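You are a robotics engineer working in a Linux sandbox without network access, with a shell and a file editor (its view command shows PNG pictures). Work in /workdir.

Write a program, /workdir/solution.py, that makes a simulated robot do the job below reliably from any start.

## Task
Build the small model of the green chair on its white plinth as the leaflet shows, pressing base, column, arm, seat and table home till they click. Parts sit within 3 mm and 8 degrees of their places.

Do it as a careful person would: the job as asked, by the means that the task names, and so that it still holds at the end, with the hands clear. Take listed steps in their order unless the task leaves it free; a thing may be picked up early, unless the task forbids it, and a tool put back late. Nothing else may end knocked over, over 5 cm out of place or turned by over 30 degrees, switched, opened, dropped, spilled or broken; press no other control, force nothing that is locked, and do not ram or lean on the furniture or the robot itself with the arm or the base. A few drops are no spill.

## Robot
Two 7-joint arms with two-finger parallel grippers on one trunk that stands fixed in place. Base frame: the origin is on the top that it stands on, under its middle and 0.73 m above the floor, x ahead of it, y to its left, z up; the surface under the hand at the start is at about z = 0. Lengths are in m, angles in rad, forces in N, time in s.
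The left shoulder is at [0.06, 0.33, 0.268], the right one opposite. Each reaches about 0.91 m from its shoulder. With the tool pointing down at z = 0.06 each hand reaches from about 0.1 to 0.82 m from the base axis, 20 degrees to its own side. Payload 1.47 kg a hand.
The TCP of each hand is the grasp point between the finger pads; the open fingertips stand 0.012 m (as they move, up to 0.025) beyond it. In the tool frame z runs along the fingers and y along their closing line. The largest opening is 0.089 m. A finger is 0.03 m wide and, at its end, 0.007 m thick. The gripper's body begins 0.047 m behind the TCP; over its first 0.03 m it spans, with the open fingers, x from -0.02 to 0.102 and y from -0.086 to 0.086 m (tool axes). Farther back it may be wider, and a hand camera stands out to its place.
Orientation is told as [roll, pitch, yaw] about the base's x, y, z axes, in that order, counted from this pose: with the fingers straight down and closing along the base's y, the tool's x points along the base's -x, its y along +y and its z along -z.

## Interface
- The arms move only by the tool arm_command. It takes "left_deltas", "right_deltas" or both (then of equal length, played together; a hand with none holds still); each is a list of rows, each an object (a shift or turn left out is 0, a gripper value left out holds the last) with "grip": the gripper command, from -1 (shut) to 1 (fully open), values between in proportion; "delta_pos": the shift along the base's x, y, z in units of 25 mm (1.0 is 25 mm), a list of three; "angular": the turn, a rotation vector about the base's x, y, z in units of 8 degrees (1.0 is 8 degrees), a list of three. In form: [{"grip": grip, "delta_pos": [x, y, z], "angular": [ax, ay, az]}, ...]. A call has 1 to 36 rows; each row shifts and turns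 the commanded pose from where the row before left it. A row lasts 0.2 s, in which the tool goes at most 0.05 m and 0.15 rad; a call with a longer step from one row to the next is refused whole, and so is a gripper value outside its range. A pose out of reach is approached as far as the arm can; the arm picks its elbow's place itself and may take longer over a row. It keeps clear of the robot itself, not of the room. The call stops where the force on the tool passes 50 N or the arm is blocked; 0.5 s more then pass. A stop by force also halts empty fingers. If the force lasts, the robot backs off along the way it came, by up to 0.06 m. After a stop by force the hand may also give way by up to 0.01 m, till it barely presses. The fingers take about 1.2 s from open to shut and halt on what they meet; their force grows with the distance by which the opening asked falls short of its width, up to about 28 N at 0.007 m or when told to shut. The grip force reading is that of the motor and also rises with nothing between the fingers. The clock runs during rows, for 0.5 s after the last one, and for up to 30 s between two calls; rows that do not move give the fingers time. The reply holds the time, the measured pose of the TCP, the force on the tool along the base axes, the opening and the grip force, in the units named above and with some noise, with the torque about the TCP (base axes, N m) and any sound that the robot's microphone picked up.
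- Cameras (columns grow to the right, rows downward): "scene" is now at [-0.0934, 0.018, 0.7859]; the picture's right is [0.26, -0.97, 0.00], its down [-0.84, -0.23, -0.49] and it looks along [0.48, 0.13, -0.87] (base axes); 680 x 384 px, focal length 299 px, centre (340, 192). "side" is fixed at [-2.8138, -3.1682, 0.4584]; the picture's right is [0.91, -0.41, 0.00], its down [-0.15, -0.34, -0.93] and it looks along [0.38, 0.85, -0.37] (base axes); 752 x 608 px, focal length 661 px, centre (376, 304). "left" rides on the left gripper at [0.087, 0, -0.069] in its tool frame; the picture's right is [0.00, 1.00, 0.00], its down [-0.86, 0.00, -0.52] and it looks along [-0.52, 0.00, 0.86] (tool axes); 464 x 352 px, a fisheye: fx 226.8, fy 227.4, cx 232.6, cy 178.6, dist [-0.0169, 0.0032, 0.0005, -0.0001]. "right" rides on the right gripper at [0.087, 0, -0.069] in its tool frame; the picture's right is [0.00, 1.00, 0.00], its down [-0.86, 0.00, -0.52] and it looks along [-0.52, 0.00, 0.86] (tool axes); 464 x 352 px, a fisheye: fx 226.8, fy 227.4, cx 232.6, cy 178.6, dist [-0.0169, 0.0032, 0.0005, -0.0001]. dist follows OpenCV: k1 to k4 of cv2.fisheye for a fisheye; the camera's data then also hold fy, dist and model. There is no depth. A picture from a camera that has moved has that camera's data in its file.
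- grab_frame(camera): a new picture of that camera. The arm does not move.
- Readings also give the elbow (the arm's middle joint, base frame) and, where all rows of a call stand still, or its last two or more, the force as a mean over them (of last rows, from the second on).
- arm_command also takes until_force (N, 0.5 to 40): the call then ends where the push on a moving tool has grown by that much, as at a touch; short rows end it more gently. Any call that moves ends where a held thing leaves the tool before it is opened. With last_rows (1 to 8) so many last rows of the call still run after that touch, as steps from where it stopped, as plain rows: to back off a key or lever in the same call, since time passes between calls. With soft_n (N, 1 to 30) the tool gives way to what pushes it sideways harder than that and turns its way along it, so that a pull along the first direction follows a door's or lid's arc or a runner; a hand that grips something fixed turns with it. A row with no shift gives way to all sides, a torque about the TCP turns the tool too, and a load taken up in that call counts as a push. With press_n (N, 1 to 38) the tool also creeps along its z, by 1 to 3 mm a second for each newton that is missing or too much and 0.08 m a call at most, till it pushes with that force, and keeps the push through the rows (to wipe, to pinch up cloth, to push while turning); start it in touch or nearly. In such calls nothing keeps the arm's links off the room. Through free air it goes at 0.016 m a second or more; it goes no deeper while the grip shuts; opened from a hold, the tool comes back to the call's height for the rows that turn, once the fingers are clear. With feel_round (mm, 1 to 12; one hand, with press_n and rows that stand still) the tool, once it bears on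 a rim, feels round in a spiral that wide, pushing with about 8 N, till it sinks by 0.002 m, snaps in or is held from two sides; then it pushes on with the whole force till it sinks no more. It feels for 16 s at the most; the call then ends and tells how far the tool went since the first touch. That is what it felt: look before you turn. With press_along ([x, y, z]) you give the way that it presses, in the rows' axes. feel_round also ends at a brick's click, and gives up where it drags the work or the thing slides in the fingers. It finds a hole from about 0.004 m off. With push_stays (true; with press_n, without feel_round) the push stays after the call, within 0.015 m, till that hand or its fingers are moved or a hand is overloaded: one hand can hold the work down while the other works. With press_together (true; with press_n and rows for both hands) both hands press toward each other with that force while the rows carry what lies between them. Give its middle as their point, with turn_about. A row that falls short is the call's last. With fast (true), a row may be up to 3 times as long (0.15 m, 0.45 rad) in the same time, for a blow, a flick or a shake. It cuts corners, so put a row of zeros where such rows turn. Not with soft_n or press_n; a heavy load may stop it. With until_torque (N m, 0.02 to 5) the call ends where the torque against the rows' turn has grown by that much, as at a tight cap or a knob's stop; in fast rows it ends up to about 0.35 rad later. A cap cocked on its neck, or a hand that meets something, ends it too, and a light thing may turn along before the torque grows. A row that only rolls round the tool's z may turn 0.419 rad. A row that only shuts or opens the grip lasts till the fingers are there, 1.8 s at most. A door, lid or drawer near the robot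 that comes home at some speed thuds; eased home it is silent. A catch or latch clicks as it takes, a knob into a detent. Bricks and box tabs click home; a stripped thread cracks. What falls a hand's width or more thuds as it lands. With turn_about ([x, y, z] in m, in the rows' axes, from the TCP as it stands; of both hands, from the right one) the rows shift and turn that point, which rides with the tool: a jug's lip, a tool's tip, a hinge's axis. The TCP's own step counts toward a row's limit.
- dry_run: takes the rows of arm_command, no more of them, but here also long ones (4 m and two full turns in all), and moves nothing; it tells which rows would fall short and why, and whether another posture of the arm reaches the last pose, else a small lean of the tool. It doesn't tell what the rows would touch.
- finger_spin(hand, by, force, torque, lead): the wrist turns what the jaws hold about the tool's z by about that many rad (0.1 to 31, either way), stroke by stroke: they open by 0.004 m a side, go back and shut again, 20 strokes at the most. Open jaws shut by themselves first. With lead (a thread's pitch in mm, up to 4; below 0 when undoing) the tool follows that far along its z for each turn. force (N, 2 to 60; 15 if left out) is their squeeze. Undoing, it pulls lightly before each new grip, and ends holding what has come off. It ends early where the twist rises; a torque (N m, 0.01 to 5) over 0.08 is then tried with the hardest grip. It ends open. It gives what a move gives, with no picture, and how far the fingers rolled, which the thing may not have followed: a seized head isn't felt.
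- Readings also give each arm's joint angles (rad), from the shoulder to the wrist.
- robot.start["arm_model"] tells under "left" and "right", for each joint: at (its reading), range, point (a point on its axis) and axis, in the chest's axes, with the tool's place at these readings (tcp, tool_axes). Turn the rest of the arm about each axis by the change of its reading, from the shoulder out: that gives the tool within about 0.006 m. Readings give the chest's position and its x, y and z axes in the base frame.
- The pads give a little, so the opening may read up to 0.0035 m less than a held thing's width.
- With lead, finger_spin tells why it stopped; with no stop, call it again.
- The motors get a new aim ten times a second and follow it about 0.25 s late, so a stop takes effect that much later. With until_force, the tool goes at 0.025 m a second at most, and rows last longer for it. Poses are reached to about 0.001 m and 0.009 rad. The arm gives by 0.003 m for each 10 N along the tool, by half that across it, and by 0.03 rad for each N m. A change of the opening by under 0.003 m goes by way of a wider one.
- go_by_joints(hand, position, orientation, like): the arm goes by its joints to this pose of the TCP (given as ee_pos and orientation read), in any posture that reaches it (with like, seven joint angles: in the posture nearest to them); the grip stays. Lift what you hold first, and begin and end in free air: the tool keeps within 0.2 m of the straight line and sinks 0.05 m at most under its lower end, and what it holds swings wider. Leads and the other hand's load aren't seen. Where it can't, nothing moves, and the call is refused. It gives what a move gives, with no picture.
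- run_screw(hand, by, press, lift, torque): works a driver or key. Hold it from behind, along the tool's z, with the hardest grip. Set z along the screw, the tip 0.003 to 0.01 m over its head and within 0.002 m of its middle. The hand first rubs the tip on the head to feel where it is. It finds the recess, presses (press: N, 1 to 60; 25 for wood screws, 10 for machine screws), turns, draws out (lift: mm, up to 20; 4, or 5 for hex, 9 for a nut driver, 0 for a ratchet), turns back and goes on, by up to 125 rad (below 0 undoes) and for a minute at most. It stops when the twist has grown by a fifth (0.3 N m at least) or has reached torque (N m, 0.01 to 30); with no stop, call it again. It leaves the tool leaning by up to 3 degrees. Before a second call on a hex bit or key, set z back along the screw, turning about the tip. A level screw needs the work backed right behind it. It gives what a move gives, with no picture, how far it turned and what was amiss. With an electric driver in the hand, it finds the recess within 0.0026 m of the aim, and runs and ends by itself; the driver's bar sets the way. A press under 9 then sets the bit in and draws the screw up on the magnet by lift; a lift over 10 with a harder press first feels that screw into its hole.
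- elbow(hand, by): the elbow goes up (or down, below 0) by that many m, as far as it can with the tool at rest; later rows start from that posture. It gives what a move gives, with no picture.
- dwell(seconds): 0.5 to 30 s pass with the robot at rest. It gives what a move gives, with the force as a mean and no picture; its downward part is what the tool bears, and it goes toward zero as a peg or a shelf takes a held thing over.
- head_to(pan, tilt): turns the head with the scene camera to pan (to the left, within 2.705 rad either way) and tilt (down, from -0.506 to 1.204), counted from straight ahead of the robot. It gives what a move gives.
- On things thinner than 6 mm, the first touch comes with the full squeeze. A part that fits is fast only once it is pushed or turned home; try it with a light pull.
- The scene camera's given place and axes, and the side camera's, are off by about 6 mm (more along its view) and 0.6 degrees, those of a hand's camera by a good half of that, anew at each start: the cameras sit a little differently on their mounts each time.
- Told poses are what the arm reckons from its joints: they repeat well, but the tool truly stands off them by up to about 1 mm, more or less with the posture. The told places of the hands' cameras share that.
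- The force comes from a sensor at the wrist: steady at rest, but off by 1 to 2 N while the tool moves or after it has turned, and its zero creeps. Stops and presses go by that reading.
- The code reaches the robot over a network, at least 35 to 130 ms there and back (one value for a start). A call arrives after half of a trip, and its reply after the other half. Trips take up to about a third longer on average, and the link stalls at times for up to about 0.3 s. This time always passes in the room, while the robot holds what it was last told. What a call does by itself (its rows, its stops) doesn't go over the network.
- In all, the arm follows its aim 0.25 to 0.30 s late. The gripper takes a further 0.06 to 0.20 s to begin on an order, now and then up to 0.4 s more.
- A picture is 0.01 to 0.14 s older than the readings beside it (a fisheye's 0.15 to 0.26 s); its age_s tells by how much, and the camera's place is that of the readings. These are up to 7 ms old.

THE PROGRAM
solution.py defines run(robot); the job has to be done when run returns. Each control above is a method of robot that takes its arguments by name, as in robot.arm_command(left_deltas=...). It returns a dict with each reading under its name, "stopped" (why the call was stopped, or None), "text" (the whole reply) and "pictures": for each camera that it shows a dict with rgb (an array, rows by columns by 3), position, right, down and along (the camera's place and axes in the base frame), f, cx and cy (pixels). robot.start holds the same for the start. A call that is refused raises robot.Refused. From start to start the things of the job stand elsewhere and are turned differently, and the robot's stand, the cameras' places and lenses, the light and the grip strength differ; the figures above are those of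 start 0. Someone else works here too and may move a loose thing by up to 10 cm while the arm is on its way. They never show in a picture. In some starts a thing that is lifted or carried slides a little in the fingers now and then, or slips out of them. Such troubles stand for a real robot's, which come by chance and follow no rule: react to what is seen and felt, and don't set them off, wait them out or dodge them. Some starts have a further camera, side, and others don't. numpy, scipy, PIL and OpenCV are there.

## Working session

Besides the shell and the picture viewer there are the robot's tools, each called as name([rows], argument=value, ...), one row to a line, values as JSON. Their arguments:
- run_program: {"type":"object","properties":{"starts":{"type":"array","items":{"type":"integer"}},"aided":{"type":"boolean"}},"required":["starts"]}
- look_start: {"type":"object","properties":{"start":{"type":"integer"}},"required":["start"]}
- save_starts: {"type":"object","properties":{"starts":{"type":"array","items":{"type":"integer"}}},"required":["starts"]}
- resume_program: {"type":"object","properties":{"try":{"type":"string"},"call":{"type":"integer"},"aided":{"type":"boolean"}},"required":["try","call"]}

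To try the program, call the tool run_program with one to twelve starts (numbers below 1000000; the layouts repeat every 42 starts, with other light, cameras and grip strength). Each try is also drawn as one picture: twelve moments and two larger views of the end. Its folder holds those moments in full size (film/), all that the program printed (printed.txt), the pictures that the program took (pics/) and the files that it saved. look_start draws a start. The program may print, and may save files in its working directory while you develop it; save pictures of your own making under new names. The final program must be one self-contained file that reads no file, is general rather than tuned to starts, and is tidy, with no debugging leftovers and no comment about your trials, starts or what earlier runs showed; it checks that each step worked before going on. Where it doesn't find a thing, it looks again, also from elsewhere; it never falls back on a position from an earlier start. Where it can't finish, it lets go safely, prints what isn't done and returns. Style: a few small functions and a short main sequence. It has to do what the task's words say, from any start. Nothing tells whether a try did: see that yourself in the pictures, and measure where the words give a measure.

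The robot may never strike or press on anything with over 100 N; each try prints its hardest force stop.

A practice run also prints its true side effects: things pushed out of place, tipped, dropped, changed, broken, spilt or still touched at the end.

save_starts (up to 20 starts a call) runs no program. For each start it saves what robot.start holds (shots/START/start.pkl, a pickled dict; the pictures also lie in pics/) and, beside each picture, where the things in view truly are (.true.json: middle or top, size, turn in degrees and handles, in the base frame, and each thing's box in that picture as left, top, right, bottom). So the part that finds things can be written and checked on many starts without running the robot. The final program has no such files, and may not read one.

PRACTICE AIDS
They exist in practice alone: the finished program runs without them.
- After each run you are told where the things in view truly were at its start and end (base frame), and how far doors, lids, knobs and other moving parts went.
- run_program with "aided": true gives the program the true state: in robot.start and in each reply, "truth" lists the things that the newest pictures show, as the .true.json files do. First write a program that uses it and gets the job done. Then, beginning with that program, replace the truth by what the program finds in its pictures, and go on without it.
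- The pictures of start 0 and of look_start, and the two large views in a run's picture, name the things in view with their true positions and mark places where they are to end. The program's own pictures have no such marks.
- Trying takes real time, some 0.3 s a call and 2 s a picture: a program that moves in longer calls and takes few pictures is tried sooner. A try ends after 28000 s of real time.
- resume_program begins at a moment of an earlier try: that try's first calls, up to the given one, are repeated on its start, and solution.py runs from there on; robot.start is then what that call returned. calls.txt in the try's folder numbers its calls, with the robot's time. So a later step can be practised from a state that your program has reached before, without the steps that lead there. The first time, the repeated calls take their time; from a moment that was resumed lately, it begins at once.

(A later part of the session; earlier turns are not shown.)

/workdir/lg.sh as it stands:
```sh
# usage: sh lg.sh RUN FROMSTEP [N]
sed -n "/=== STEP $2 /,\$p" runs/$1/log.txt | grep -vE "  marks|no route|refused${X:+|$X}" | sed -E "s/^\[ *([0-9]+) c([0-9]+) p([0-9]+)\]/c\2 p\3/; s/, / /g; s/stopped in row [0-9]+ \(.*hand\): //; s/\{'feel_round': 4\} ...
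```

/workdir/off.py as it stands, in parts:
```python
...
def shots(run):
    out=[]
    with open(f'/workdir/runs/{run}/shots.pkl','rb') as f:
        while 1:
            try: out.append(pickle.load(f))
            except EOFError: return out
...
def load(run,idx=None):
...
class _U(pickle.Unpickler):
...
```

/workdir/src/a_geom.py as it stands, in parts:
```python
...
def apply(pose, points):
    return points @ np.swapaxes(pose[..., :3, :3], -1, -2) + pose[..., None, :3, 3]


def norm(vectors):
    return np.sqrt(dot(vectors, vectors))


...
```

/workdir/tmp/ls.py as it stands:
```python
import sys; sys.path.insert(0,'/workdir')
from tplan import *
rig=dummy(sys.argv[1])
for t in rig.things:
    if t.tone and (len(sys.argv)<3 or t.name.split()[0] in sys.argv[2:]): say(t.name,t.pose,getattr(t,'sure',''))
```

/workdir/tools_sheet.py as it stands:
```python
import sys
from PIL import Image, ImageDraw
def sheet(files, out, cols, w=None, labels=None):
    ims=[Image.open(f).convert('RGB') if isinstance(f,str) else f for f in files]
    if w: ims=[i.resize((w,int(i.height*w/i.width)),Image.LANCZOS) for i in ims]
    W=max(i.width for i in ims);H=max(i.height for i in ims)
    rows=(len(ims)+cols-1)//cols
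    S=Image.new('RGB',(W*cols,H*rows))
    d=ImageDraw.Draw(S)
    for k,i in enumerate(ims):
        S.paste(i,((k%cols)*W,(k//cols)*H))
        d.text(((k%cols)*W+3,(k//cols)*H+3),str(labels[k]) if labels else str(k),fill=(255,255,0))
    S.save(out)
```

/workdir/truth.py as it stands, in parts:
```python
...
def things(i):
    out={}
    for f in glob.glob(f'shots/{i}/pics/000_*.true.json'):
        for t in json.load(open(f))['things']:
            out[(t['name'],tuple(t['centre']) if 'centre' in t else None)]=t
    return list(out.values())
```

```bash
cd /workdir && cat truth.py off.py why.py tplan.py tfind.py tmp/ls.py | head -150
```

```text
import json,glob
def things(i):
    out={}
    for f in glob.glob(f'shots/{i}/pics/000_*.true.json'):
        for t in json.load(open(f))['things']:
            out[(t['name'],tuple(t['centre']) if 'centre' in t else None)]=t
    return list(out.values())
import pickle, numpy as np, cv2, sys, time, types, glob, os
from PIL import Image
from tools_sheet import sheet
def _f(x):
    if isinstance(x,np.ndarray) and x.shape==(4,4): return '<%s %s>'%(np.round(x[:3,3]*1e3,1).tolist(),np.round(rotvec(x)/DEG,1).tolist())
    if isinstance(x,np.ndarray): return str(np.round(x,3).tolist())
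    if isinstance(x,(float,np.floating)): return '%.4g'%x
    return str(x)
VERBOSE=[0]
def log(*a):
    if VERBOSE[0]: print(*map(_f,a))
def say(*a): print(*map(_f,a))
for f in sorted(glob.glob('/workdir/src/*.py')): exec(compile(open(f).read(),f,'exec'))
np.set_printoptions(precision=2,suppress=True,linewidth=200)
def shots(run):
    out=[]
    with open(f'/workdir/runs/{run}/shots.pkl','rb') as f:
        while 1:
            try: out.append(pickle.load(f))
            except EOFError: return out
def pin_y(run):
    i=int(run.split('start')[1])%42
    return .104+{25:50,9:400,**{k:100 for k in (2,3,6,13,22,34,37)},**{k:200 for k in (30,31,41)}}.get(i,0)/1e3
def load(run,idx=None):
    S=shots(run); r0=dict(S[0]['read']); r0.setdefault('arm_model',pickle.load(open('/workdir/shots/0/start.pkl','rb'))['arm_model'])
    r0['pictures']={**pickle.load(open('/workdir/shots/0/start.pkl','rb'))['pictures'],**({s['hand']:s['pic'] for s in S[:2]} if S[0]['hand']!=S[1]['hand'] else {})}
    rig=Rig(types.SimpleNamespace(start=r0)); V=[]
    for i,s in enumerate(S):
        if idx is not None and i not in idx: continue
        rig.reading=s['read']; v=rig.view(s['hand'],s['pic']); v.raw=s['pic']['rgb']; v.s=s; v.n=i; V.append(v)
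    if os.path.exists(f'/workdir/tmp/{run}.mount'):
        for h,m in pickle.load(open(f'/workdir/tmp/{run}.mount','rb')).items(): rig.cameras[h].mount=m
    return rig,V
def truths(V):
    out=[]
    for v in V[::-1]:
        for t in v.s['truth'] or []:
            if not any(o['name']==t['name'] and norm(np.subtract(o['centre'],t['centre']))<(.012 if 'castor' in t['name'] or 'marker' in t['name'] else .2) for o in out): out.append(t)
    return out
def overlay(v,thing,pose,size=300,others=(),zoom=1.15):
    p,o,e,c=outline_errors(thing,pose,v,2,others); uv=v.project(apply(pose,thing.shape.corners))
    m=(uv.min(0)+uv.max(0))/2; k=size/(np.ptp(uv,axis=0).max()*zoom+8)
    im=cv2.warpAffine(v.raw,np.array([[k,0,size/2-k*m[0]],[0,k,size/2-k*m[1]]]),(size,size),flags=cv2.INTER_CUBIC)
    im=(255*(im/max(np.percentile(im,99),1)).clip(0,1)**.75).astype(np.uint8)
    for q,ee,cc in zip((v.project(p)-m)*k+size/2,e,c): cv2.circle(im,q.round().astype(int),1,(0,255,0) if abs(ee)<1 and cc>.4 else (255,0,0),-1)
    return Image.fromarray(im)
SURVEYS=[os.path.basename(p) for p in sorted(glob.glob('/workdir/runs/02[45]_*'))]
class _U(pickle.Unpickler):
    def persistent_load(s,n): return globals()[n]
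def state(run,k,idx=()):
    S=shots(run); rig,_=load(run,[]); *T,d=_U(open(f'/workdir/runs/{run}/state{k}.pkl','rb')).load(); rig.__dict__.update(d)
    fresh=[Thing("plinth", plinth_shape(), "white")]+fixtures()+kit(); rig.things=[]; V={}
    for name,pose,shape,extra in T:
        t=Thing(name,shape,None) if shape else fresh.pop([f.name for f in fresh].index(name)); t.pose=pose; t.__dict__.update(extra); rig.things.append(t); rig.built.update({STEPS[k]:t for k in extra.get('step',[])})
    for i in idx:
        s=S[i]; rig.reading=s['read']; v=rig.view(s['hand'],s['pic']); v.raw=s['pic']['rgb']; v.s=s; v.n=i; V[i]=v
    return rig,V
def P(x,y,z,*r): return shift(np.array([x,y,z])*MM)@turn(np.array(r or (0,0,0))*DEG)
def lean(T): return '%d°'%round(np.arccos(np.clip(-T[2,2],-1,1))/DEG)
# usage: python why.py RUN:part[:n]   which constraint blocks the take
from tplan import *
def stage(r,tool,w):
    c=apply(tool,gripper(w).corners)
    if c[:,2].min()<.0005: return 0,'bench',c[:,2].min()
    if r.wall_gap(c).min()<.0005: return 1,'wall',r.wall_gap(c).min()
    g=r.thing_gaps(tool,w).min(initial=1)
    if g<.0005: return 2,'things',g
    g=r.hand_gap(tool,w)
    if g<.0005: return 3,'robot',g
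    Q=r.arm.postures(tool)
    if not len(Q): return 4,'ik',0
    a=r.arm_gap(Q)
    if a.max()<ARM_GAP: return 5,'arm',a.max()
    if not list(r.postures(tool,w)): return 6,'own',max(r.hand_gap(tool,w,q) for q in Q)
    if not working_posture(r,tool,w): return 7,'ends',min(r.hand_gap(e,w) for e in (behind(tool),above(tool)))
    return 8,'OK',0
if __name__=='__main__':
  for a in sys.argv[1:]:
    run,name,*n=a.split(':'); rig=dummy(run); rig.park(*HANDS); ps=[t for t in rig.things if t.name.startswith(name) and (name!='table' or t.name=='table')]
    p=ps[int(n[0])] if n else ps[0]; order=[s[0] for s in STEPS]
    rig.things=[t for t in rig.things if t.name not in order[:order.index(p.name)]]
    for h in HANDS:
        r=rig.surroundings(h,[p],True); R=collections.defaultdict(list); S=Site({'left':r},p,turns(p.pose,p.looks))
        for i,g in enumerate(p.grasps):
          if np.isfinite(S.costs[i]).any() and p.allows(i):
            for pose in turns(p.pose,p.looks): k,nm,v=stage(r,pose@g.first,g.width+SPARE/2); R[k,nm].append(v)
        print(a,h,', '.join('%s %d (%.0f)'%(k[1],len(v),max(v)*1e3) for k,v in sorted(R.items())))
# offline: plan all steps for surveyed layouts with a kinematic dummy (no pictures)
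from off import *
import off
from off import _f
G=off.__dict__; VERBOSE[0]='-v' in sys.argv
def dummy(run):
    rig,_=load(run,[]); rig.reading=dict(rig.reading)
    if os.path.exists(f'runs/{run}/state0.pkl'): rig,_=state(run,0); rig.reading=dict(rig.reading); rig.parked={}
    else:
        *T,rig.walls=pickle.load(open(f'tmp/{run}.found','rb')); fresh=[Thing("plinth", plinth_shape(), "white")]+fixtures()+kit()
        for name,pose,c in T:
            t=Thing(name,Shape([c],spacing=8),None) if c is not None else fresh.pop([f.name for f in fresh].index(name)); t.pose=pose; t.sure=.8; rig.things.append(t)
        low,high=bench_box(rig,0)
        rig.things.append(Thing("unseen", Shape([box((200, 750), (-300, -20), (0, 190))], spacing=15), None, shift(Y * low[1])))
        rig.model = Thing("model", Shape([box((-300, 125), (-125, 140), (0, 240))]), None, rig.things[0].pose)
    def setq(h,q):
        T=rig.arms[h].pose(q); rig.reading.update({h+'_ee_pos':T[:3,3],h+'_orientation':Rotation.from_matrix(T[:3,:3]*[-1,1,-1]).as_euler('xyz'),h+'_joint angles':q}); rig.aim[h]=T
        for hh,(p,g) in rig.loads.items(): p.pose=rig.pose(hh)@inv(g)
    def swing(h,q): setq(h,q); rig.n+=1; return True
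    def slide(h,pose,*a,**k):
        Q=rig.arms[h].postures(pose,0); setq(h,Q[norm(Q-rig.joints(h)).argmin()]); rig.clicks+=1; return False
    def grip(h,w,rest=0): rig.reading[h+'_grip_width']=w or rig.want; return w or rig.want
    def picture(h): return types.SimpleNamespace(eye=(rig.pose(h)@CAMERA)[:3,3])
    rig.swing,rig.slide,rig.grip,rig.picture,rig.n=swing,slide,grip,picture,0
    return rig
OUT=[]
def locate(rig,part):
    n=len(look(rig,part,3))
    if n<3: OUT.append(f'({n} views)')
def measure_grasp(rig,hand,k):
    n=len(look(rig,rig.loads[hand][0],k,taken=[rig.picture(hand)]))
    if n<2 and k: OUT.append(f'({rig.loads[hand][0].name[:4]} own)')
    return rig.loads[hand][1]
_plan=plan
def plan(rig,part,aside=False):
    t=time.time(); m,f=_plan(rig,part,aside); rig.want=m and m.grasp.width
    if not(m and f and m.cost<2.5 and time.time()-t<8): OUT.append(part.name+('' if f else '*' if aside else '~')+(' %.1f%s %s/%s t%d'%(m.cost,m.hand[0],lean(m.take.tool),lean(m.leave.tool),np.arccos(m.leave.part[2,2])/DEG) if m else ' NONE')+' %ds'%(time.time()-t))
    return m,f
_log=log
def log(*a):
    _log(*a)
    if a[0] in('FAILED','no route'): OUT.append(f'[{a[0]} {a[1]}]')
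G.update(locate=locate,measure_grasp=measure_grasp,plan=plan,log=log,agreement=lambda *a:1,fit=lambda *a,**k:a[1],vs_truth=lambda *a:'',press_home=lambda *a:True,check=lambda *a:True,MAXFAIL=2)
if __name__=='__main__':
  for run in [a for a in sys.argv[1:] if a!='-v'] or SURVEYS:
    rig=dummy(run); OUT.clear(); t0=time.time()
    try:
        build(rig,STEPS)
    except Failed as e: OUT.append('STOP '+str(e))
    print(run,'%ds %d swings:'%(time.time()-t0,rig.n),' | '.join(OUT),flush=True)
# offline survey on recorded scan pictures; saves tmp/RUN.found
from off import *
def tilt(T): return round(np.arccos(np.clip(T[2,2],-1,1))/DEG)
VERBOSE[0]='-v' in sys.argv
def report(things,TR):
    out=[]
```

```bash
cd /workdir && cat tfind.py sv.py; ls runs | tr '\n' ' '; python - <<'E'
from truth import *
for i in (1,2,12,14,26):
    print(i,[([round(x*1000) for x in t['centre']],t.get('tilt')) for t in things(i) if 'castor' in t['name']])
E
```

```text
# offline survey on recorded scan pictures; saves tmp/RUN.found
from off import *
def tilt(T): return round(np.arccos(np.clip(T[2,2],-1,1))/DEG)
VERBOSE[0]='-v' in sys.argv
def report(things,TR):
    out=[]
    for p in things:
        if not isinstance(p,Part): continue
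        if p.pose is None: out.append(p.name+' NONE'); continue
        c=[t_ for t_ in TR if t_['name'].endswith(p.name)]
        c=min(c,key=lambda c:norm(c['centre']-p.middle())); e=(p.middle()-c['centre'])*1e3
        if p.name=='star base': e=np.array([norm((p.pose[:3,3]-c['centre'])[:2])*1e3-7.7,0,e[2]])
        tt=tilt(p.pose) if p.name!='sign' else min(tilt(p.pose),180-tilt(p.pose))
        ok=norm(e)<4.5 and abs(tt-c['tilt'])<(25 if p.name=='castor' else 8)
        if not ok or p.sure<.6: out.append('%s %.2f%s'%(p.name,p.sure,'' if ok else ' BAD %s t%d/%d'%(e.round().astype(int).tolist(),tt,c['tilt'])))
    return ' | '.join(out)
if __name__=='__main__':
  for run in [a for a in sys.argv[1:] if a!='-v'] or SURVEYS:
    rig,V=load(run,range(24)); TR=truths(V); t0=time.time()
    if not os.path.exists(f'/workdir/tmp/{run}.mount'):
        for c in rig.cameras.values(): calibrate(c,V)
        pickle.dump({h:c.mount for h,c in rig.cameras.items()},open(f'/workdir/tmp/{run}.mount','wb'))
    rig.walls=find_walls(V); plinth=Thing('plinth',plinth_shape(),'white',shift(.409,pin_y(run),0)); rig.things=[plinth]
    low,high=bench_box(rig,0)
    for t in fixtures(): t.pose,_=find_fixture(t,V,low,high-.03*X,rig.things); rig.things.append(t)
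    rig.things+=kit(); find_parts(rig,V)
    pickle.dump([(t.name,t.pose,t.shape.corners/MM if t.tone is None else None) for t in rig.things]+[rig.walls],open(f'tmp/{run}.found','wb'))
    print(run,round(time.time()-t0),report(rig.things,TR),flush=True)
# usage: python sv.py RUN idx... [z=ZOOM@x,y,z(mm)]  -> tmp/a.png
from off import *
run=sys.argv[1]; idx=[int(a) for a in sys.argv[2:] if '=' not in a]; z=[a[2:] for a in sys.argv[2:] if a.startswith('z=')]
rig,V=load(run,idx); ims=[]
for v in V:
    im=v.raw
    if z:
        k,p=z[0].split('@'); k=float(k); uv=v.project(np.array([eval(p)])*MM)[0]
        im=cv2.warpAffine(v.raw,np.array([[k,0,170-k*uv[0]],[0,k,170-k*uv[1]]]),(340,340),flags=cv2.INTER_CUBIC)
    ims.append(Image.fromarray((255*(im/np.percentile(im,99.5)).clip(0,1)**.8).astype(np.uint8)[::-1,::-1]))
sheet(ims,'tmp/a.png',min(len(ims),4 if z else 3))
002_start1 005_start0 006_start0 007_start0 008_start0 009_start0 010_start0 011_start0 012_start0 013_start0 014_start0 015_start0 016_start0 017_start0 018_start0 019_start0 020_start0 021_start0 022_start0 023_start0 024_start10 024_start24 024_start5 024_start9 025_start13 025_start15 025_start21 025_start23 025_start25 025_start30 025_start36 025_start39 025_start48 025_start75 026_start0 027_start0 028_start0 029_start0 030_start0 031_start0 032_start0 033_start0 034_start0 035_start0 036_start0 037_start0 038_start0 039_start9 040_start1 040_start10 040_start25 040_start3 041_start9 042_start1 042_start10 042_start12 042_start14 042_start2 042_start25 042_start26 042_start34 042_start4 042_start40 042_start7 042_start8 043_start1 043_start12 043_start14 043_start2 043_start26 043_start4 043_start40 1 [([182, -105, 11], 0), ([202, 96, 11], 0), ([184, 317, 11], 0), ([150, 72, 11], 0), ([287, 150, 11], 0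)]
2 [([182, 116, 11], 0), ([152, 335, 11], 0), ([292, 324, 11], 0), ([234, 299, 25], 16), ([188, 413, 11], 0)]
12 [([175, 103, 11], 0), ([181, -124, 11], 0), ([286, 106, 11], 0), ([283, 28, 11], 0), ([186, -18, 11], 0)]
14 [([257, 160, 23], 0), ([184, 57, 11], 0), ([160, 268, 11], 0), ([153, 196, 11], 0), ([139, -3, 11], 0)]
26 [([226, 132, 23], 0), ([176, 50, 8], 90), ([136, 59, 11], 0), ([150, -136, 11], 0), ([144, 128, 11], 0)]
```

```bash
cd /workdir && python sv.py 043_start1 93 94 95 108 109 110 && echo ok
```

```text
ok
```

View /workdir/tmp/a.png

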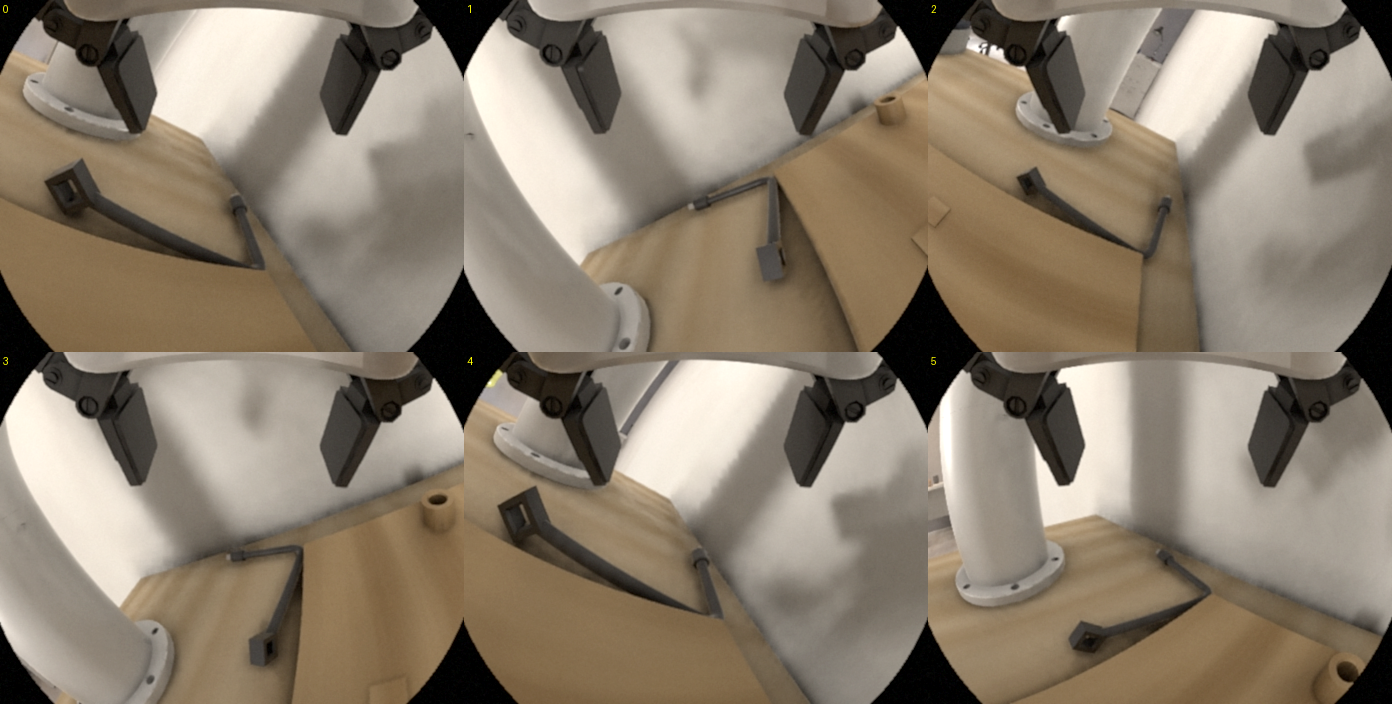

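```bash
cd /workdir && cat > tmp/cs0.py <<'E'
# castor survey errors as logged in state0 of the runs
import sys; sys.path.insert(0,'/workdir')
from off import *
from truth import things
for run in sorted(os.listdir('runs')):
    if run[:3] in('040','042','043') and os.path.exists(f'runs/{run}/state0.pkl'):
        *T,d=off_U=__import__('off')._U(open(f'runs/{run}/state0.pkl','rb')).load()
        S=shots(run)[:24]; TR=[]
        for s in S[::-1]:
            for t in s['truth'] or []:
                if 'castor' in t['name'] and not any(norm(np.subtract(o,t['centre']))<.012 for o in TR): TR.append(np.array(t['centre']))
        F=[(apply(p,np.array([[0,0,.011]]))[0],e['sure']) for n,p,s,e in T if n=='castor' and p is not None]
        print(run,len(TR),'missed',[(t*1e3).round().astype(int).tolist() for t in TR if min(norm(t-f) for f,_ in F)>.012],'false',[((f*1e3).round().astype(int).tolist(),round(s,2)) for f,s in F if min(norm(t-f) for t in TR)>.012])
E
OMP_NUM_THREADS=1 python tmp/cs0.py 2>&1 | head -40
```

```text
040_start1 6 missed [[182, -105, 11], [150, 72, 11], [236, 104, 7]] false [([221, -166, 37], np.float64(0.5)), ([221, -169, 16], np.float64(0.62))]
040_start10 6 missed [[225, 91, 7]] false []
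040_start25 6 missed [[184, -75, 11], [240, 209, 26], [239, 154, 7]] false [([221, -116, 34], np.float64(0.56)), ([217, -120, 23], np.float64(0.66))]
040_start3 6 missed [[239, 204, 7]] false []
042_start10 6 missed [[225, 91, 7]] false []
042_start25 6 missed [[239, 154, 7]] false []
042_start34 6 missed [[239, 204, 7]] false []
042_start4 6 missed [[239, 104, 7]] false []
042_start7 6 missed [[225, 114, 7]] false []
042_start8 6 missed [[255, 106, 7]] false []
043_start1 6 missed [[202, 96, 11], [236, 104, 7]] false [([147, 468, 8], np.float64(0.77))]
043_start12 6 missed [[181, -124, 11], [208, 118, 7]] false [([167, 404, 12], np.float64(0.56))]
043_start14 6 missed [[239, 104, 7]] false []
043_start2 6 missed [[234, 211, 7]] false []
043_start26 6 missed [[238, 97, 7]] false []
043_start4 6 missed [[239, 104, 7]] false []
043_start40 6 missed [[249, 96, 7]] false []
```

```bash
cd /workdir && python sv.py 043_start12 4 5 6 7 8 9 10 11 12 13 14 16 z=4@181,-124,11
```

```text
(no output)
```

View /workdir/tmp/a.png

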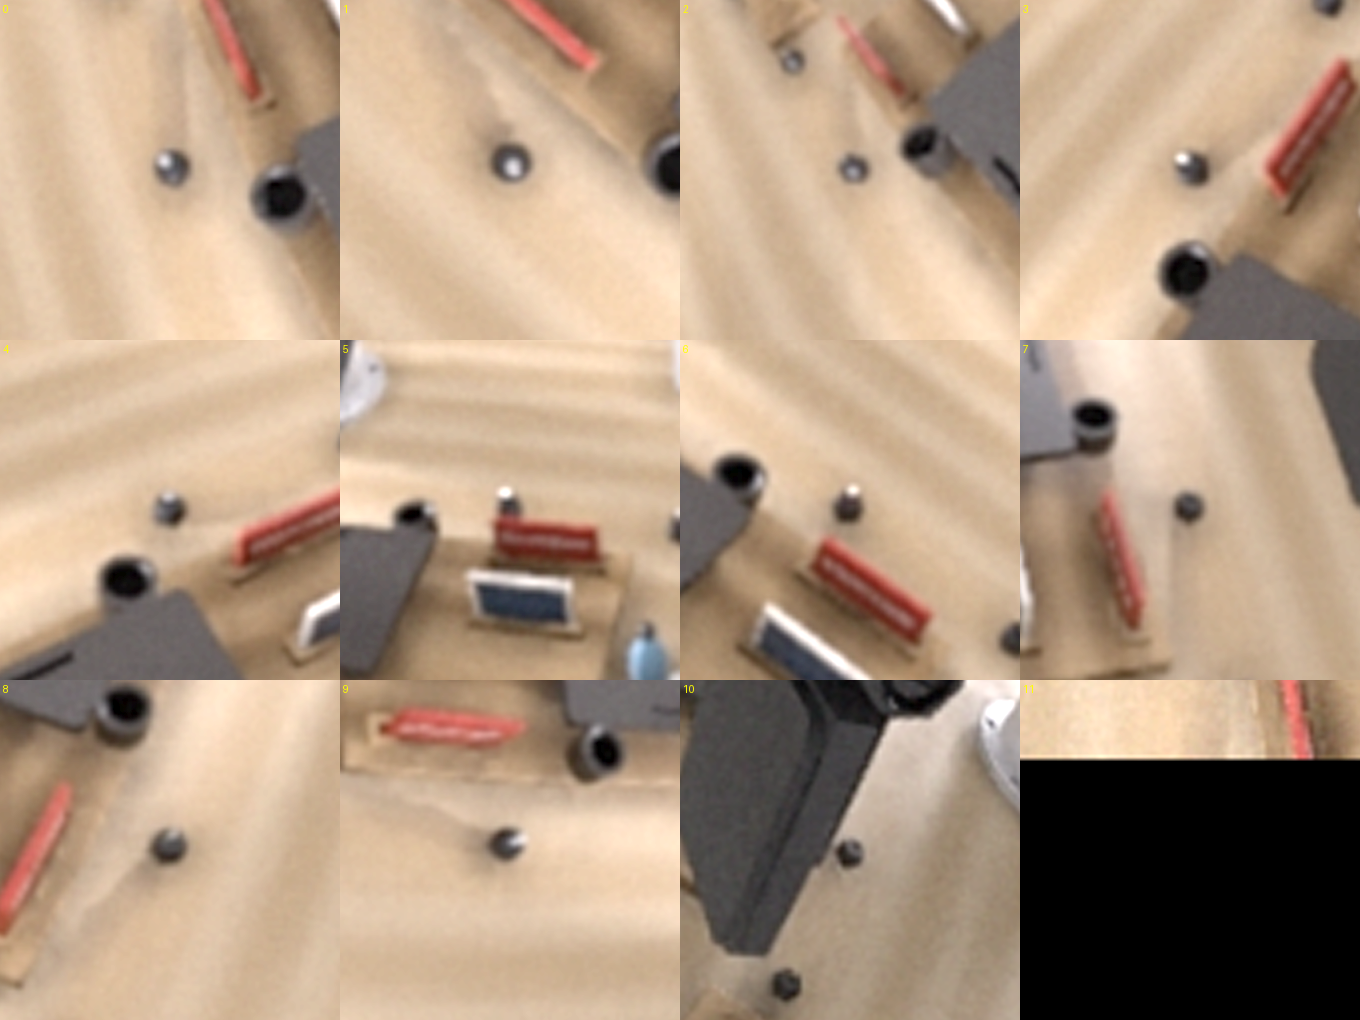

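```bash
cd /workdir && for s in 14 2 26; do echo "#### $s";  X="width|pregrasp|sits|in hand|vs truth|lowered|stem|pressed" W=150 sh lg.sh 043_start$s 0 45; done
```

```text
#### 14
c83 p28 === STEP 0 sign cpu 50.38
c94 p31 sign 1.01 0.78 <[228.3 -85.5 12.0] [0.0 0.0 -0.4]>
c94 p31 move sign True 0.17 left take 0.20 15° leave -0.02 15° -0.00 <[0.0 4.3 38.9] [119.3 119.3 -15.7]> <[309.4 103.8 15.5] [0.0 -0.0 179.9]>
c128 p37 check 0.64 [-0.3 0.2 -0.4] t0/0
c128 p37 === STEP 1 castor cpu 54.69
c145 p40 castor 0.60 0.90 <[159.1 267.1 0.4] [-0.7 5.4 16.1]>
c145 p40 move castor True 1.65 right take 1.27 20° leave 0.07 20° -0.00 <[8.2 0.0 31.6] [177.3 -0.0 -31.3]> <[488.6 103.5 16.0] [0.0 0.0 74.9]>
c168 p43 === STEP 2 castor cpu 65.38
c185 p47 castor 0.48 0.68 <[184.6 57.4 0.6] [3.5 -0.1 -49.4]>
c185 p47 move castor True 0.31 right take 0.08 10° leave 0.23 10° 0 <[3.8 0.0 30.7] [179.3 -0.0 -15.7]> <[433.4 179.7 16.0] [0.0 0.0 29.9]>
c208 p50 === STEP 3 castor cpu 73.29
c227 p54 castor 0.55 0.85 <[139.4 -1.8 1.3] [4.8 1.4 22.5]>
c227 p54 move castor True 0.56 right take 0.17 20° leave 0.39 20° 0 <[7.5 0.0 29.7] [177.3 -0.0 -31.3]> <[343.9 150.8 16.0] [0.0 0.0 29.9]>
c252 p57 === STEP 4 castor cpu 80.78
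c272 p61 castor 0.49 0.68 <[255.2 158.8 12.0] [-7.4 2.4 -40.2]>
c272 p61 move castor True 0.10 right take 0.08 0° leave 0.01 0° -0.00 <[0.0 0.0 31.0] [0.0 180.0 0.0]> <[343.8 56.7 16.0] [0.0 0.0 -30.1]>
c304 p66 === STEP 5 castor cpu 85.98
c325 p70 castor 0 0 <[152.7 196.0 0.0] [-0.0 0.0 29.0]>
c344 p75 castor 0.34 0.86 <[109.8 268.1 3.6] [63.9 22.1 117.7]>
c356 p78 castor 0.13 0.91 <[115.4 266.7 0.5] [-2.8 8.3 -19.0]>
c356 p78 FAILED no hand can grasp the castor
c371 p81 castor 0.48 0.88 <[115.0 266.7 0.2] [-7.4 7.7 -63.3]>
c371 p81 FAILED no hand can grasp the castor
c383 p84 castor 0.00 0.83 <[117.6 266.2 0.6] [8.1 -7.8 -153.7]>
c383 p84 FAILED no hand can grasp the castor
c398 p87 castor 0.48 0.73 <[110.2 269.6 3.7] [6.5 57.4 -34.9]>
c398 p87 FAILED no hand can grasp the castor
c400 p87 END cpu 1058
#### 2
c82 p28 === STEP 0 sign cpu 56.35
c92 p31 seat 0.71 0.89 <[433.7 389.7 34.0] [44.2 34.1 -97.4]>
c103 p34 swing arm 0.33 0.93 <[317.3 397.1 12.9] [-0.0 -1.4 -5.4]>
c103 p34 move swing arm False 3.67 left take 1.90 1° leave 0.62 1° 0 <[-24.0 18.0 25.7] [170.8 -56.9 -0.0]> <[345.4 -36.3 0.1] [0.8 -0.5 111.7]>
c133 p39 sign 0.81 0.82 <[161.8 12.1 12.0] [0.0 -0.0 -2.0]>
c133 p39 move sign True 0.63 right take 0.83 0° leave -0.19 0° -0.00 <[0.0 0.0 39.5] [127.3 127.3 0.0]> <[308.6 204.2 15.5] [0.0 -0.0 -0.0]>
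c167 p45 check 0.90 [0.4 0.5 -0.8] t0/0
c167 p45 === STEP 1 castor cpu 78.51
c182 p48 seat 0.71 0.84 <[433.6 389.2 34.3] [44.3 34.2 -97.4]>
c201 p52 castor 0.54 0.82 <[292.8 325.4 0.3] [4.6 6.0 -139.5]>
c201 p52 move castor False 1.98 right take 0.20 0° leave 0.63 0° 0 <[0.0 0.0 31.0] [180.0 -0.0 0.0]> <[381.0 36.1 0.0] [-0.0 -0.0 133.0]>
c240 p58 castor 0.53 0.79 <[181.6 117.5 -0.4] [8.5 -4.0 125.0]>
c240 p58 move castor True 0.27 right take 0.32 0° leave -0.05 0° -0.00 <[0.0 0.0 31.0] [180.0 -0.0 0.0]> <[487.8 204.1 16.0] [0.0 -0.0 45.0]>
c264 p61 === STEP 2 castor cpu 104.1
c276 p64 seat 0.74 0.85 <[433.7 389.5 34.2] [44.2 34.1 -97.5]>
c282 p64 dragged left <[456.8 420.4 117.0] [180.0 -0.0 0.0]> [0.03 0.0 0.0]
c301 p68 castor 0.42 0.78 <[190.5 413.1 0.0] [-15.6 -2.1 126.4]>
c301 p68 move castor False 40.01 left take 1.04 30° leave 0.79 9° 0 <[11.0 0.0 28.1] [173.9 -0.0 -46.6]> <[636.9 -126.0 1.4] [-33.4 -12.5 -165.4]>
c333 p73 seat 0.78 0.87 <[441.2 388.5 32.8] [45.1 30.6 -109.8]>
c333 p73 move seat False 8.02 left take 1.92 64° leave 3.10 44° 0 <[76.8 0.0 116.1] [117.7 -117.7 -18.3]> <[83.7 483.9 8.0] [-0.0 26.5 0.0]>
c365 p78 castor 0.32 0.84 <[153.4 333.9 -0.4] [-9.0 -6.5 -9.6]>
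c365 p78 FAILED no hand can grasp the castor
c382 p82 castor 0.54 0.80 <[381.9 34.5 -0.3] [-3.1 3.9 121.9]>
c382 p82 move castor True 0.03 right take 0.07 0° leave -0.04 0° -0.00 <[0.0 0.0 31.0] [0.0 180.0 0.0]> <[432.6 280.2 16.0] [0.0 0.0 -120.0]>
c408 p86 === STEP 3 castor cpu 680.1
c428 p90 castor 0.51 0.92 <[635.7 -127.2 -0.2] [-5.9 -6.0 -173.2]>
c428 p90 move castor True 0.06 right take 0.10 0° leave -0.03 0° -0.00 <[0.0 0.0 31.0] [180.0 -0.0 0.0]> <[343.1 251.2 16.0] [0.0 0.0 -150.0]>
c442 p91 FAILED the castor slipped out of the fingers
c460 p95 castor 0.29 0.66 <[385.2 223.5 30.3] [-40.4 -125.8 42.1]>
c460 p95 move castor False 2.04 right take 0.17 12° leave 0.60 15° 0 <[11.0 0.0 28.1] [-0.0 -150.0 -0.0]> <[361.8 36.6 1.4] [-22.4 -12.1 -62.2]>
c471 p96 FAILED the fingers did not close on the castor as they should
c490 p100 castor 0.58 0.69 <[375.0 221.0 18.3] [-11.7 45.5 -43.9]>
c490 p100 move castor False 4.18 right take 0.37 15° leave 0.61 0° 0 <[22.0 0.0 9.0] [-0.0 -90.0 -0.0]> <[405.7 29.8 8.1] [-53.6 -77.9 -53.6]>
c523 p105 castor 0.22 0.84 <[153.2 335.0 -0.0] [3.2 -4.3 -129.0]>
c523 p105 FAILED no hand can grasp the castor
c540 p109 castor 0.45 0.78 <[234.2 294.4 14.7] [-27.9 10.6 42.1]>
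c540 p109 move castor True 0.72 right take 0.33 13° leave 0.09 10° -0.00 <[-3.1 0.0 31.9] [179.3 -0.0 -15.7]> <[343.1 251.2 16.0] [0.0 -0.0 45.0]>
c583 p114 FAILED the castor does not go into its place
c602 p118 castor 0.51 0.81 <[406.3 30.2 7.1] [-48.2 -75.4 -50.1]>
c602 p118 move castor True 3.64 right take 0.76 50° leave 1.28 40° 0.00 <[20.5 0.0 25.5] [169.1 -0.0 -61.6]> <[343.1 251.2 16.0] [0.0 -0.0 -45.0]>
c633 p123 === STEP 4 castor cpu 1130
c649 p126 castor 0.32 0.88 <[152.8 335.0 -0.1] [-2.3 -0.7 -63.7]>
c649 p126 FAILED no hand can grasp the castor
c668 p130 castor 0.52 0.62 <[232.9 297.9 13.8] [-12.9 1.8 -88.9]>
c668 p130 move castor True 0.97 right take 0.28 20° leave 0.34 20° 0 <[0.9 0.0 32.1] [-0.0 -160.0 -0.0]> <[343.1 157.2 16.0] [-0.0 -0.0 135.0]>
#### 26
c84 p28 === STEP 0 sign cpu 49.94
c95 p31 seat 0.71 0.83 <[412.6 232.5 5.0] [0.1 -9.9 -178.1]>
c108 p34 swing arm 0.45 0.95 <[202.0 246.0 10.5] [-1.6 -0.2 -111.2]>
c108 p34 move swing arm False 3.17 right take 0.01 1° leave 0.93 1° 0 <[-80.0 60.0 92.7] [-161.0 -80.5 -0.0]> <[625.6 -152.4 0.1] [0.8 -0.5 115.0]>
c122 p35 POSTURE OFF right [1.13 0.25 0.17 1.6 -0.09 1.42 1.81] [-0.12 -0.03 0.17 1.21 0.01 1.87 -2.46] [0.33 -0.03 -0.27 1.21 -0.00 1.88 -2.44]
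c141 p39 sign 0.70 0.71 <[226.9 -86.1 12.0] [-0.0 -0.0 0.3]>
c141 p39 move sign True 0.16 left take 0.18 15° leave -0.02 15° -0.00 <[0.0 4.3 38.9] [119.3 119.3 -15.7]> <[308.9 103.8 15.5] [-0.0 0.0 180.0]>
c176 p45 check 0.83 [-0.2 -0.5 -1.1] t1/0
c176 p45 === STEP 1 castor cpu 81.86
c189 p48 seat 0.78 0.89 <[412.7 233.0 5.9] [0.4 -7.8 -178.7]>
c195 p48 dragged left <[349.7 221.7 151.4] [180.0 -0.0 0.0]> [0.03 0.0 0.0]
c213 p52 castor 0.63 0.67 <[186.2 49.0 9.1] [122.5 -37.1 -104.2]>
c213 p52 move castor False 6.26 right take 0.31 15° leave 3.85 66° 0.00 <[22.0 0.0 16.0] [-0.0 -90.0 -0.0]> <[139.9 -63.7 1.4] [15.2 -20.9 70.9]>
c246 p57 seat 0.77 0.88 <[438.7 235.6 5.7] [0.4 -7.5 -177.5]>
c252 p57 dragged left <[376.1 222.2 151.1] [180.0 -0.0 0.0]> [0.03 0.0 0.0]
c273 p61 castor 0.53 0.82 <[148.4 -136.9 1.2] [-0.9 4.4 54.4]>
c273 p61 move castor True 0.60 left take 0.20 20° leave 0.39 20° 0 <[7.5 0.0 29.7] [177.3 -0.0 -31.3]> <[488.1 103.7 16.0] [-0.0 -0.0 60.0]>
c303 p66 POSTURE OFF right [1.22 0.10 -0.62 2.35 1.65 0.54 1.02] [0.25 0.00 0.75 2.40 -0.34 0.32 -1.94] [0.94 0.00 0.05 2.40 -0.34 0.31 -1.95]
c321 p69 === STEP 2 castor cpu 136.6
c333 p72 seat 0.76 0.82 <[449.4 236.5 5.0] [-0.4 -8.3 -176.5]>
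c339 p72 dragged left <[388.9 218.0 151.8] [180.0 -0.0 0.0]> [-0.03 0.0 0.0]
c359 p76 castor 0.53 0.86 <[143.0 128.0 -0.4] [-0.1 3.9 -17.1]>
c359 p76 move castor True 1.28 right take 0.33 20° leave 0.25 20° -0.00 <[7.7 0.0 40.1] [-0.0 -160.0 -0.0]> <[432.8 179.8 16.0] [-0.0 -0.0 -90.0]>
c422 p84 FAILED the castor does not go into its place
c435 p87 seat 0.79 0.89 <[451.1 246.1 3.7] [-0.3 -0.8 -179.1]>
c435 p87 FAILED no hand can grasp the seat
c445 p90 seat 0.75 0.86 <[451.1 245.7 3.8] [-0.2 -0.8 -179.1]>
c445 p90 FAILED no hand can grasp the seat
c456 p93 seat 0.71 0.90 <[451.3 245.6 3.8] [-0.2 -0.5 -179.4]>
c456 p93 FAILED no hand can grasp the seat
c466 p96 seat 0.78 0.88 <[451.4 246.0 3.6] [-0.4 -0.8 -179.5]>
c466 p96 FAILED no hand can grasp the seat
c476 p99 seat 0.72 0.77 <[451.6 245.9 3.0] [0.2 -1.8 -179.0]>
c476 p99 FAILED no hand can grasp the seat
c486 p102 seat 0.77 0.89 <[451.4 245.9 3.9] [0.2 -0.2 -179.6]>
c486 p102 FAILED no hand can grasp the seat
c496 p105 seat 0.70 0.86 <[451.2 245.9 3.3] [-0.3 -1.4 -179.4]>
c496 p105 FAILED no hand can grasp the seat
c506 p108 seat 0.77 0.89 <[451.7 246.0 3.9] [0.1 -0.9 -179.5]>
c506 p108 FAILED no hand can grasp the seat
c517 p111 seat 0.70 0.81 <[451.4 245.7 3.1] [-0.1 -0.9 -179.4]>
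c517 p111 FAILED no hand can grasp the seat
c518 p111 END cpu 313.2
```

```bash
cd /workdir && f(){ awk -v a=$2 -v b=$3 '{match($0,/c[0-9]+/); c=substr($0,RSTART+1,RLENGTH-1)+0; if(c>=a&&c<=b)print}' runs/$1/log.txt | sed -E "s/^\[ *([0-9]+) c([0-9]+) p([0-9]+)\]/c\2 p\3/; s/, / /g; s/stopped in row [0-9]+ \(.*hand\): //; s/([0-9]\.[0-9])[0-9]+/\1/g" | grep -vE "no route|refused" | cut -c1-190; }; echo 2; f 043_start2 541 583; echo 26; f 043_start26 360 422; echo 40; X="width|pregrasp" W=170 sh lg.sh 043_start40 7 40
```

```text
2
c548 p110 pregrasp 0.7 [0.5 0.2 -1.7] t18/16
c551 p110 width 0.0 0.0
c556 p111 in hand 0.4 0.5 <[6.7 -0.5 5.0] [-4.4 1.3 -1.0]>
c556 p111    vs truth [5.0 5.0 3.8] t4/5 parent [1.5 0.3 -0.4]
c558 p111 lowered [0.2 -0.1 9.5] [0.0 0.2 0.7]
c559 p111 pressed 2 {'feel_round': 4} [0.9 -0.9 9.5] [-0.9 0.7 1.9] None
c566 p113 in hand 0.6 0.6 <[-1.3 0.1 -0.9] [0.1 0.0 0.0]>
c566 p113    vs truth [4.2 3.8 2.5] t0/6 parent [1.2 0.8 0.2]
c568 p113 lowered [-0.6 1.0 8.5] [0.5 0.0 0.0]
c569 p113 pressed 2 {'feel_round': 4} [3.4 1.1 8.0] [1.9 1.0 2.9] None
c572 p114 in hand 0.6 0.6 <[0.1 -0.1 0.1] [0.1 -0.6 -0.0]>
c572 p114    vs truth [3.6 3.3 3.1] t0/6 parent [1.5 0.5 -0.5]
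c574 p114 lowered [-0.0 0.3 8.5] [0.1 0.5 0.4]
c575 p114 pressed 2 {'feel_round': 4} [3.9 2.4 6.7] [4.3 1.7 2.9] None
c583 p114 FAILED the castor does not go into its place
26
c367 p77 pregrasp 0.8 [-0.3 -0.2 -0.2] t0/0
c370 p77 width 0.0 0.0
c381 p79 in hand 0.7 0.8 <[-0.7 0.1 1.1] [0.1 -1.7 -0.0]>
c381 p79    vs truth [-0.2 0.9 1.0] t1/0 parent [0.2 -0.2 0.6]
c382 p79 lowered [0.6 0.2 13.6] [0.1 0.7 1.6]
c383 p79 pressed 2 {'feel_round': 4} [-1.1 -3.9 6.8] [0.5 -0.1 1.1] it sank and bears again or is held from two sides; the commanded pose is now the measured one
c390 p81 in hand 0.8 0.8 <[-0.5 -0.0 0.4] [0.0 -2.0 -0.0]>
c390 p81    vs truth [-0.1 1.4 1.1] t2/3 parent [0.7 -0.1 0.4]
c392 p81 lowered [-0.3 -0.6 12.0] [0.1 -0.1 0.6]
c393 p81 pressed 2 {'feel_round': 4} [-1.5 -0.0 6.9] [-1.7 -3.3 2.8] None
c411 p84 in hand 0.4 0.6 <[0.2 -0.4 1.8] [-0.1 -1.2 0.0]>
c411 p84    vs truth [-0.5 1.2 2.8] t1/3 parent [0.3 -0.3 -0.0]
c413 p84 lowered [-0.4 -0.8 8.0] [0.2 -0.1 0.4]
c414 p84 pressed 2 {'feel_round': 4} [0.8 0.4 4.2] [0.2 -0.1 0.7] it sank and bears again or is held from two sides; the commanded pose is now the measured one
c422 p84 FAILED the castor does not go into its place
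40
c481 p100 === STEP 7 column cpu 137.7
c494 p103 column 0.49 0.78 <[328.4 403.5 12.0] [0.0 -0.0 -1.6]>
c494 p103 move column True 0.24 right take 0.12 20° leave 0.12 20° 0 <[6.3 0.0 90.4] [-0.0 -160.0 -0.0]> <[408.2 104.1 47.6] [-0.0 0.0 89.9]>
c513 p106 in hand 0.64 0.65 <[-0.9 -0.0 0.1] [0.1 0.7 -0.0]>
c513 p106    vs truth [-0.3 -0.6 -0.9] t0/0 parent [0.14 -0.98 0.97]
c515 p106 lowered [0.32 -0.10 25.14] [-0.1 -0.6 0.1]
c516 p106 heard snap
c516 p106 pressed 3 F [0.72 -0.70 1.14] [0.2 -0.2 0.7] sank
c525 p108 check 0.55 [-0.7 0.6 -2.3] t0/0
c525 p108 sits? column [-0.16 0.37 -0.41] 0.41
c525 p108 === STEP 8 swing arm cpu 144.3
c538 p111 swing arm 0.50 0.97 <[246.4 368.3 10.9] [3.1 -0.5 163.6]>
c538 p111 move swing arm True 1.44 right take 1.14 2° leave 0.07 0° 0 <[-24.0 18.0 27.2] [-56.9 -170.8 0.0]> <[408.4 104.6 109.2] [-0.0 0.0 -0.1]>
c565 p115 in hand 0.50 0.70 <[1.1 -0.1 2.5] [0.7 -0.9 -0.2]>
c565 p115    vs truth [-0.4 -0.9 1.6] t1/0 parent [0.25 -0.54 0.16]
c567 p115 heard snap
c567 p115 lowered [1.23 -0.26 3.45] [0.5 -0.2 -0.9]
c568 p115 heard pop
c568 p115 pressed 3 F [-0.76 -2.86 3.25] [0.8 1.2 2.3] None
c577 p117 check 0.23 [5.8 5.4 -4.6] t1/2
c577 p117 sits? swing arm [-1.15 -1.11 -3.72] 2.45
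c590 p121 check 0.48 [0.3 5.2 -1.9] t6/2
c590 p121 sits? swing arm [-2.63 -0.79 2.50] 9.57
c590 p121 === STEP 9 seat cpu 151.8
c602 p124 seat 0.64 0.95 <[427.0 369.4 14.5] [-12.6 13.7 85.0]>
c602 p124 FAILED no hand can grasp the seat
c613 p127 seat 0.67 0.86 <[426.3 369.8 14.5] [-12.5 13.7 84.7]>
c613 p127 FAILED no hand can grasp the seat
c623 p130 seat 0.70 0.88 <[426.5 369.8 14.3] [-12.4 13.5 85.0]>
c623 p130 FAILED no hand can grasp the seat
c633 p133 seat 0.66 0.94 <[427.0 369.3 14.8] [-13.1 13.9 84.9]>
c633 p133 FAILED no hand can grasp the seat
c634 p133 END cpu 249.1
```

```bash
cd /workdir && X="pregrasp" W=170 sh lg.sh 043_start4 8 50; python - <<'E'
from truth import *
import numpy as np
for i in range(42):
    o=[]
    for t in things(i):
        if 'centre' in t and any(k in t['name'] for k in ('castor','bottle','column','arm','sign','tablet')) and 'strip' not in t['name']:
            c=np.array(t['centre'])*1e3; d=min(np.hypot(c[0]-60,c[1]-s*330) for s in(1,-1)); m=np.hypot(c[0]+10,c[1])
            if d<125 or m<140: o.append((t['name'][-6:],int(d),int(m),t['tilt']))
    if o: print(i,o)
E
```

```text
c756 p142 === STEP 8 swing arm cpu 276.2
c772 p145 swing arm 0.40 0.94 <[178.4 411.3 11.0] [-1.8 -0.3 -145.7]>
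c772 p145 move swing arm True 0.64 right take 0.41 25° leave 0.23 25° 0 <[-26.7 26.6 23.7] [48.0 156.0 -29.5]> <[408.7 106.2 111.7] [-0.0 0.0 -0.1]>
c784 p146 width 0.00 0.00
c789 p146 FAILED the swing arm slipped out of the fingers
c803 p149 swing arm 0.50 0.90 <[276.1 335.3 21.9] [1.3 100.9 -90.7]>
c803 p149 move swing arm True 2.85 left take 1.07 13° leave 1.65 75° 0 <[-36.5 1.4 9.8] [-100.9 33.6 -25.8]> <[408.7 106.2 111.7] [-0.0 0.0 -0.1]>
c812 p150 width 0.00 0.00
c815 p150 POSTURE OFF left [0.30 -0.23 0.14 2.53 -0.56 0.94 -2.45] [1.23 0.22 0.00 2.18 -0.94 1.74 0.96] [0.51 -0.39 -0.11 2.67 -0.21 0.71 -1.66]
c815 p150 STOPPED go_by_joints stopped (left hand): the arm was blocked (forearm on something outside); the commanded pose is now the measured one
c822 p150 FAILED an arm met something on its way
c834 p153 swing arm 0.52 0.92 <[274.4 334.2 23.1] [0.3 101.0 -90.2]>
c834 p153 move swing arm True 2.94 left take 1.29 28° leave 1.15 60° 0 <[-36.0 2.1 15.7] [-115.1 38.4 -22.2]> <[408.7 106.2 111.7] [-0.0 0.0 -0.1]>
c842 p154 width 0.00 0.00
c844 p154 POSTURE OFF left [-0.81 -0.34 1.04 2.69 -0.01 1.01 -2.46] [1.17 0.07 0.10 2.11 -0.78 1.70 0.85] [0.31 -0.81 0.29 2.97 0.04 0.61 -0.95]
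c844 p154 STOPPED go_by_joints stopped (left hand): the arm was blocked (forearm on something outside); the commanded pose is now the measured one
c845 p154 FAILED the swing arm slipped out of the fingers
c857 p157 swing arm 0.55 0.20 <[198.3 276.5 57.5] [-31.7 31.3 -129.6]>
c876 p162 swing arm 0.46 0.96 <[286.2 287.0 23.5] [-20.0 -99.8 -91.6]>
c885 p165 swing arm 0.51 0.9 <[286.2 286.7 23.5] [-19.8 -99.5 -91.6]>
c885 p165 move swing arm False 9.65 right take 0.77 15° leave 2.22 15° 0 <[-6.0 29.8 4.2] [81.9 -44.3 -44.3]> <[154.7 -63.6 11.3] [91.1 -12.0 54.2]>
c895 p166 width 0.00 0.00
c900 p167 in hand 0.35 0.82 <[-0.5 0.9 0.9] [-0.8 -1.1 0.0]>
c900 p167    vs truth [1.0 -0.9 0.6] t87/87 parent [0.0 0.0 0.0]
c902 p167 lowered [0.09 -0.26 0.81] [0.1 0.1 0.5]
c919 p170 swing arm 0.62 0.94 <[152.8 -63.2 11.3] [91.2 -11.9 54.1]>
c919 p170 move swing arm True 3.46 left take 1.46 28° leave 1.36 61° 0 <[-14.6 37.0 16.2] [-49.5 -126.9 70.8]> <[408.7 106.2 111.7] [-0.0 0.0 -0.1]>
c930 p171 width 0.00 0.00
c942 p174 in hand 0.77 0.87 <[0.3 -0.7 -0.2] [-0.2 -0.4 -0.3]>
c942 p174    vs truth [-0.6 0.0 0.3] t0/1 parent [-0.48 -0.78 -0.06]
c944 p174 lowered [-0.52 -0.25 13.32] [0.0 -1.1 0.5]
c945 p174 pressed 3 F [0.47 -1.55 4.52] [-0.4 -0.7 1.3] sank
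c946 p174 FAILED the swing arm slipped out of the fingers
c952 p174 END cpu 334
0 [('castor', 117, 374, 0), ('castor', 123, 303, 0)]
1 [('castor', 124, 371, 0)]
2 [('castor', 92, 372, 0), ('bottle', 115, 308, 0)]
4 [('castor', 103, 361, 0)]
5 [('ng arm', 320, 135, 2)]
13 [('castor', 122, 424, 0), ('castor', 110, 346, 0)]
14 [('castor', 117, 317, 0)]
18 [('castor', 113, 384, 0)]
24 [('ng arm', 119, 388, 88)]
27 [('castor', 112, 390, 0)]
30 [('castor', 105, 294, 0)]
31 [('castor', 107, 410, 0)]
34 [('bottle', 122, 299, 0)]
37 [('castor', 112, 398, 0)]
```

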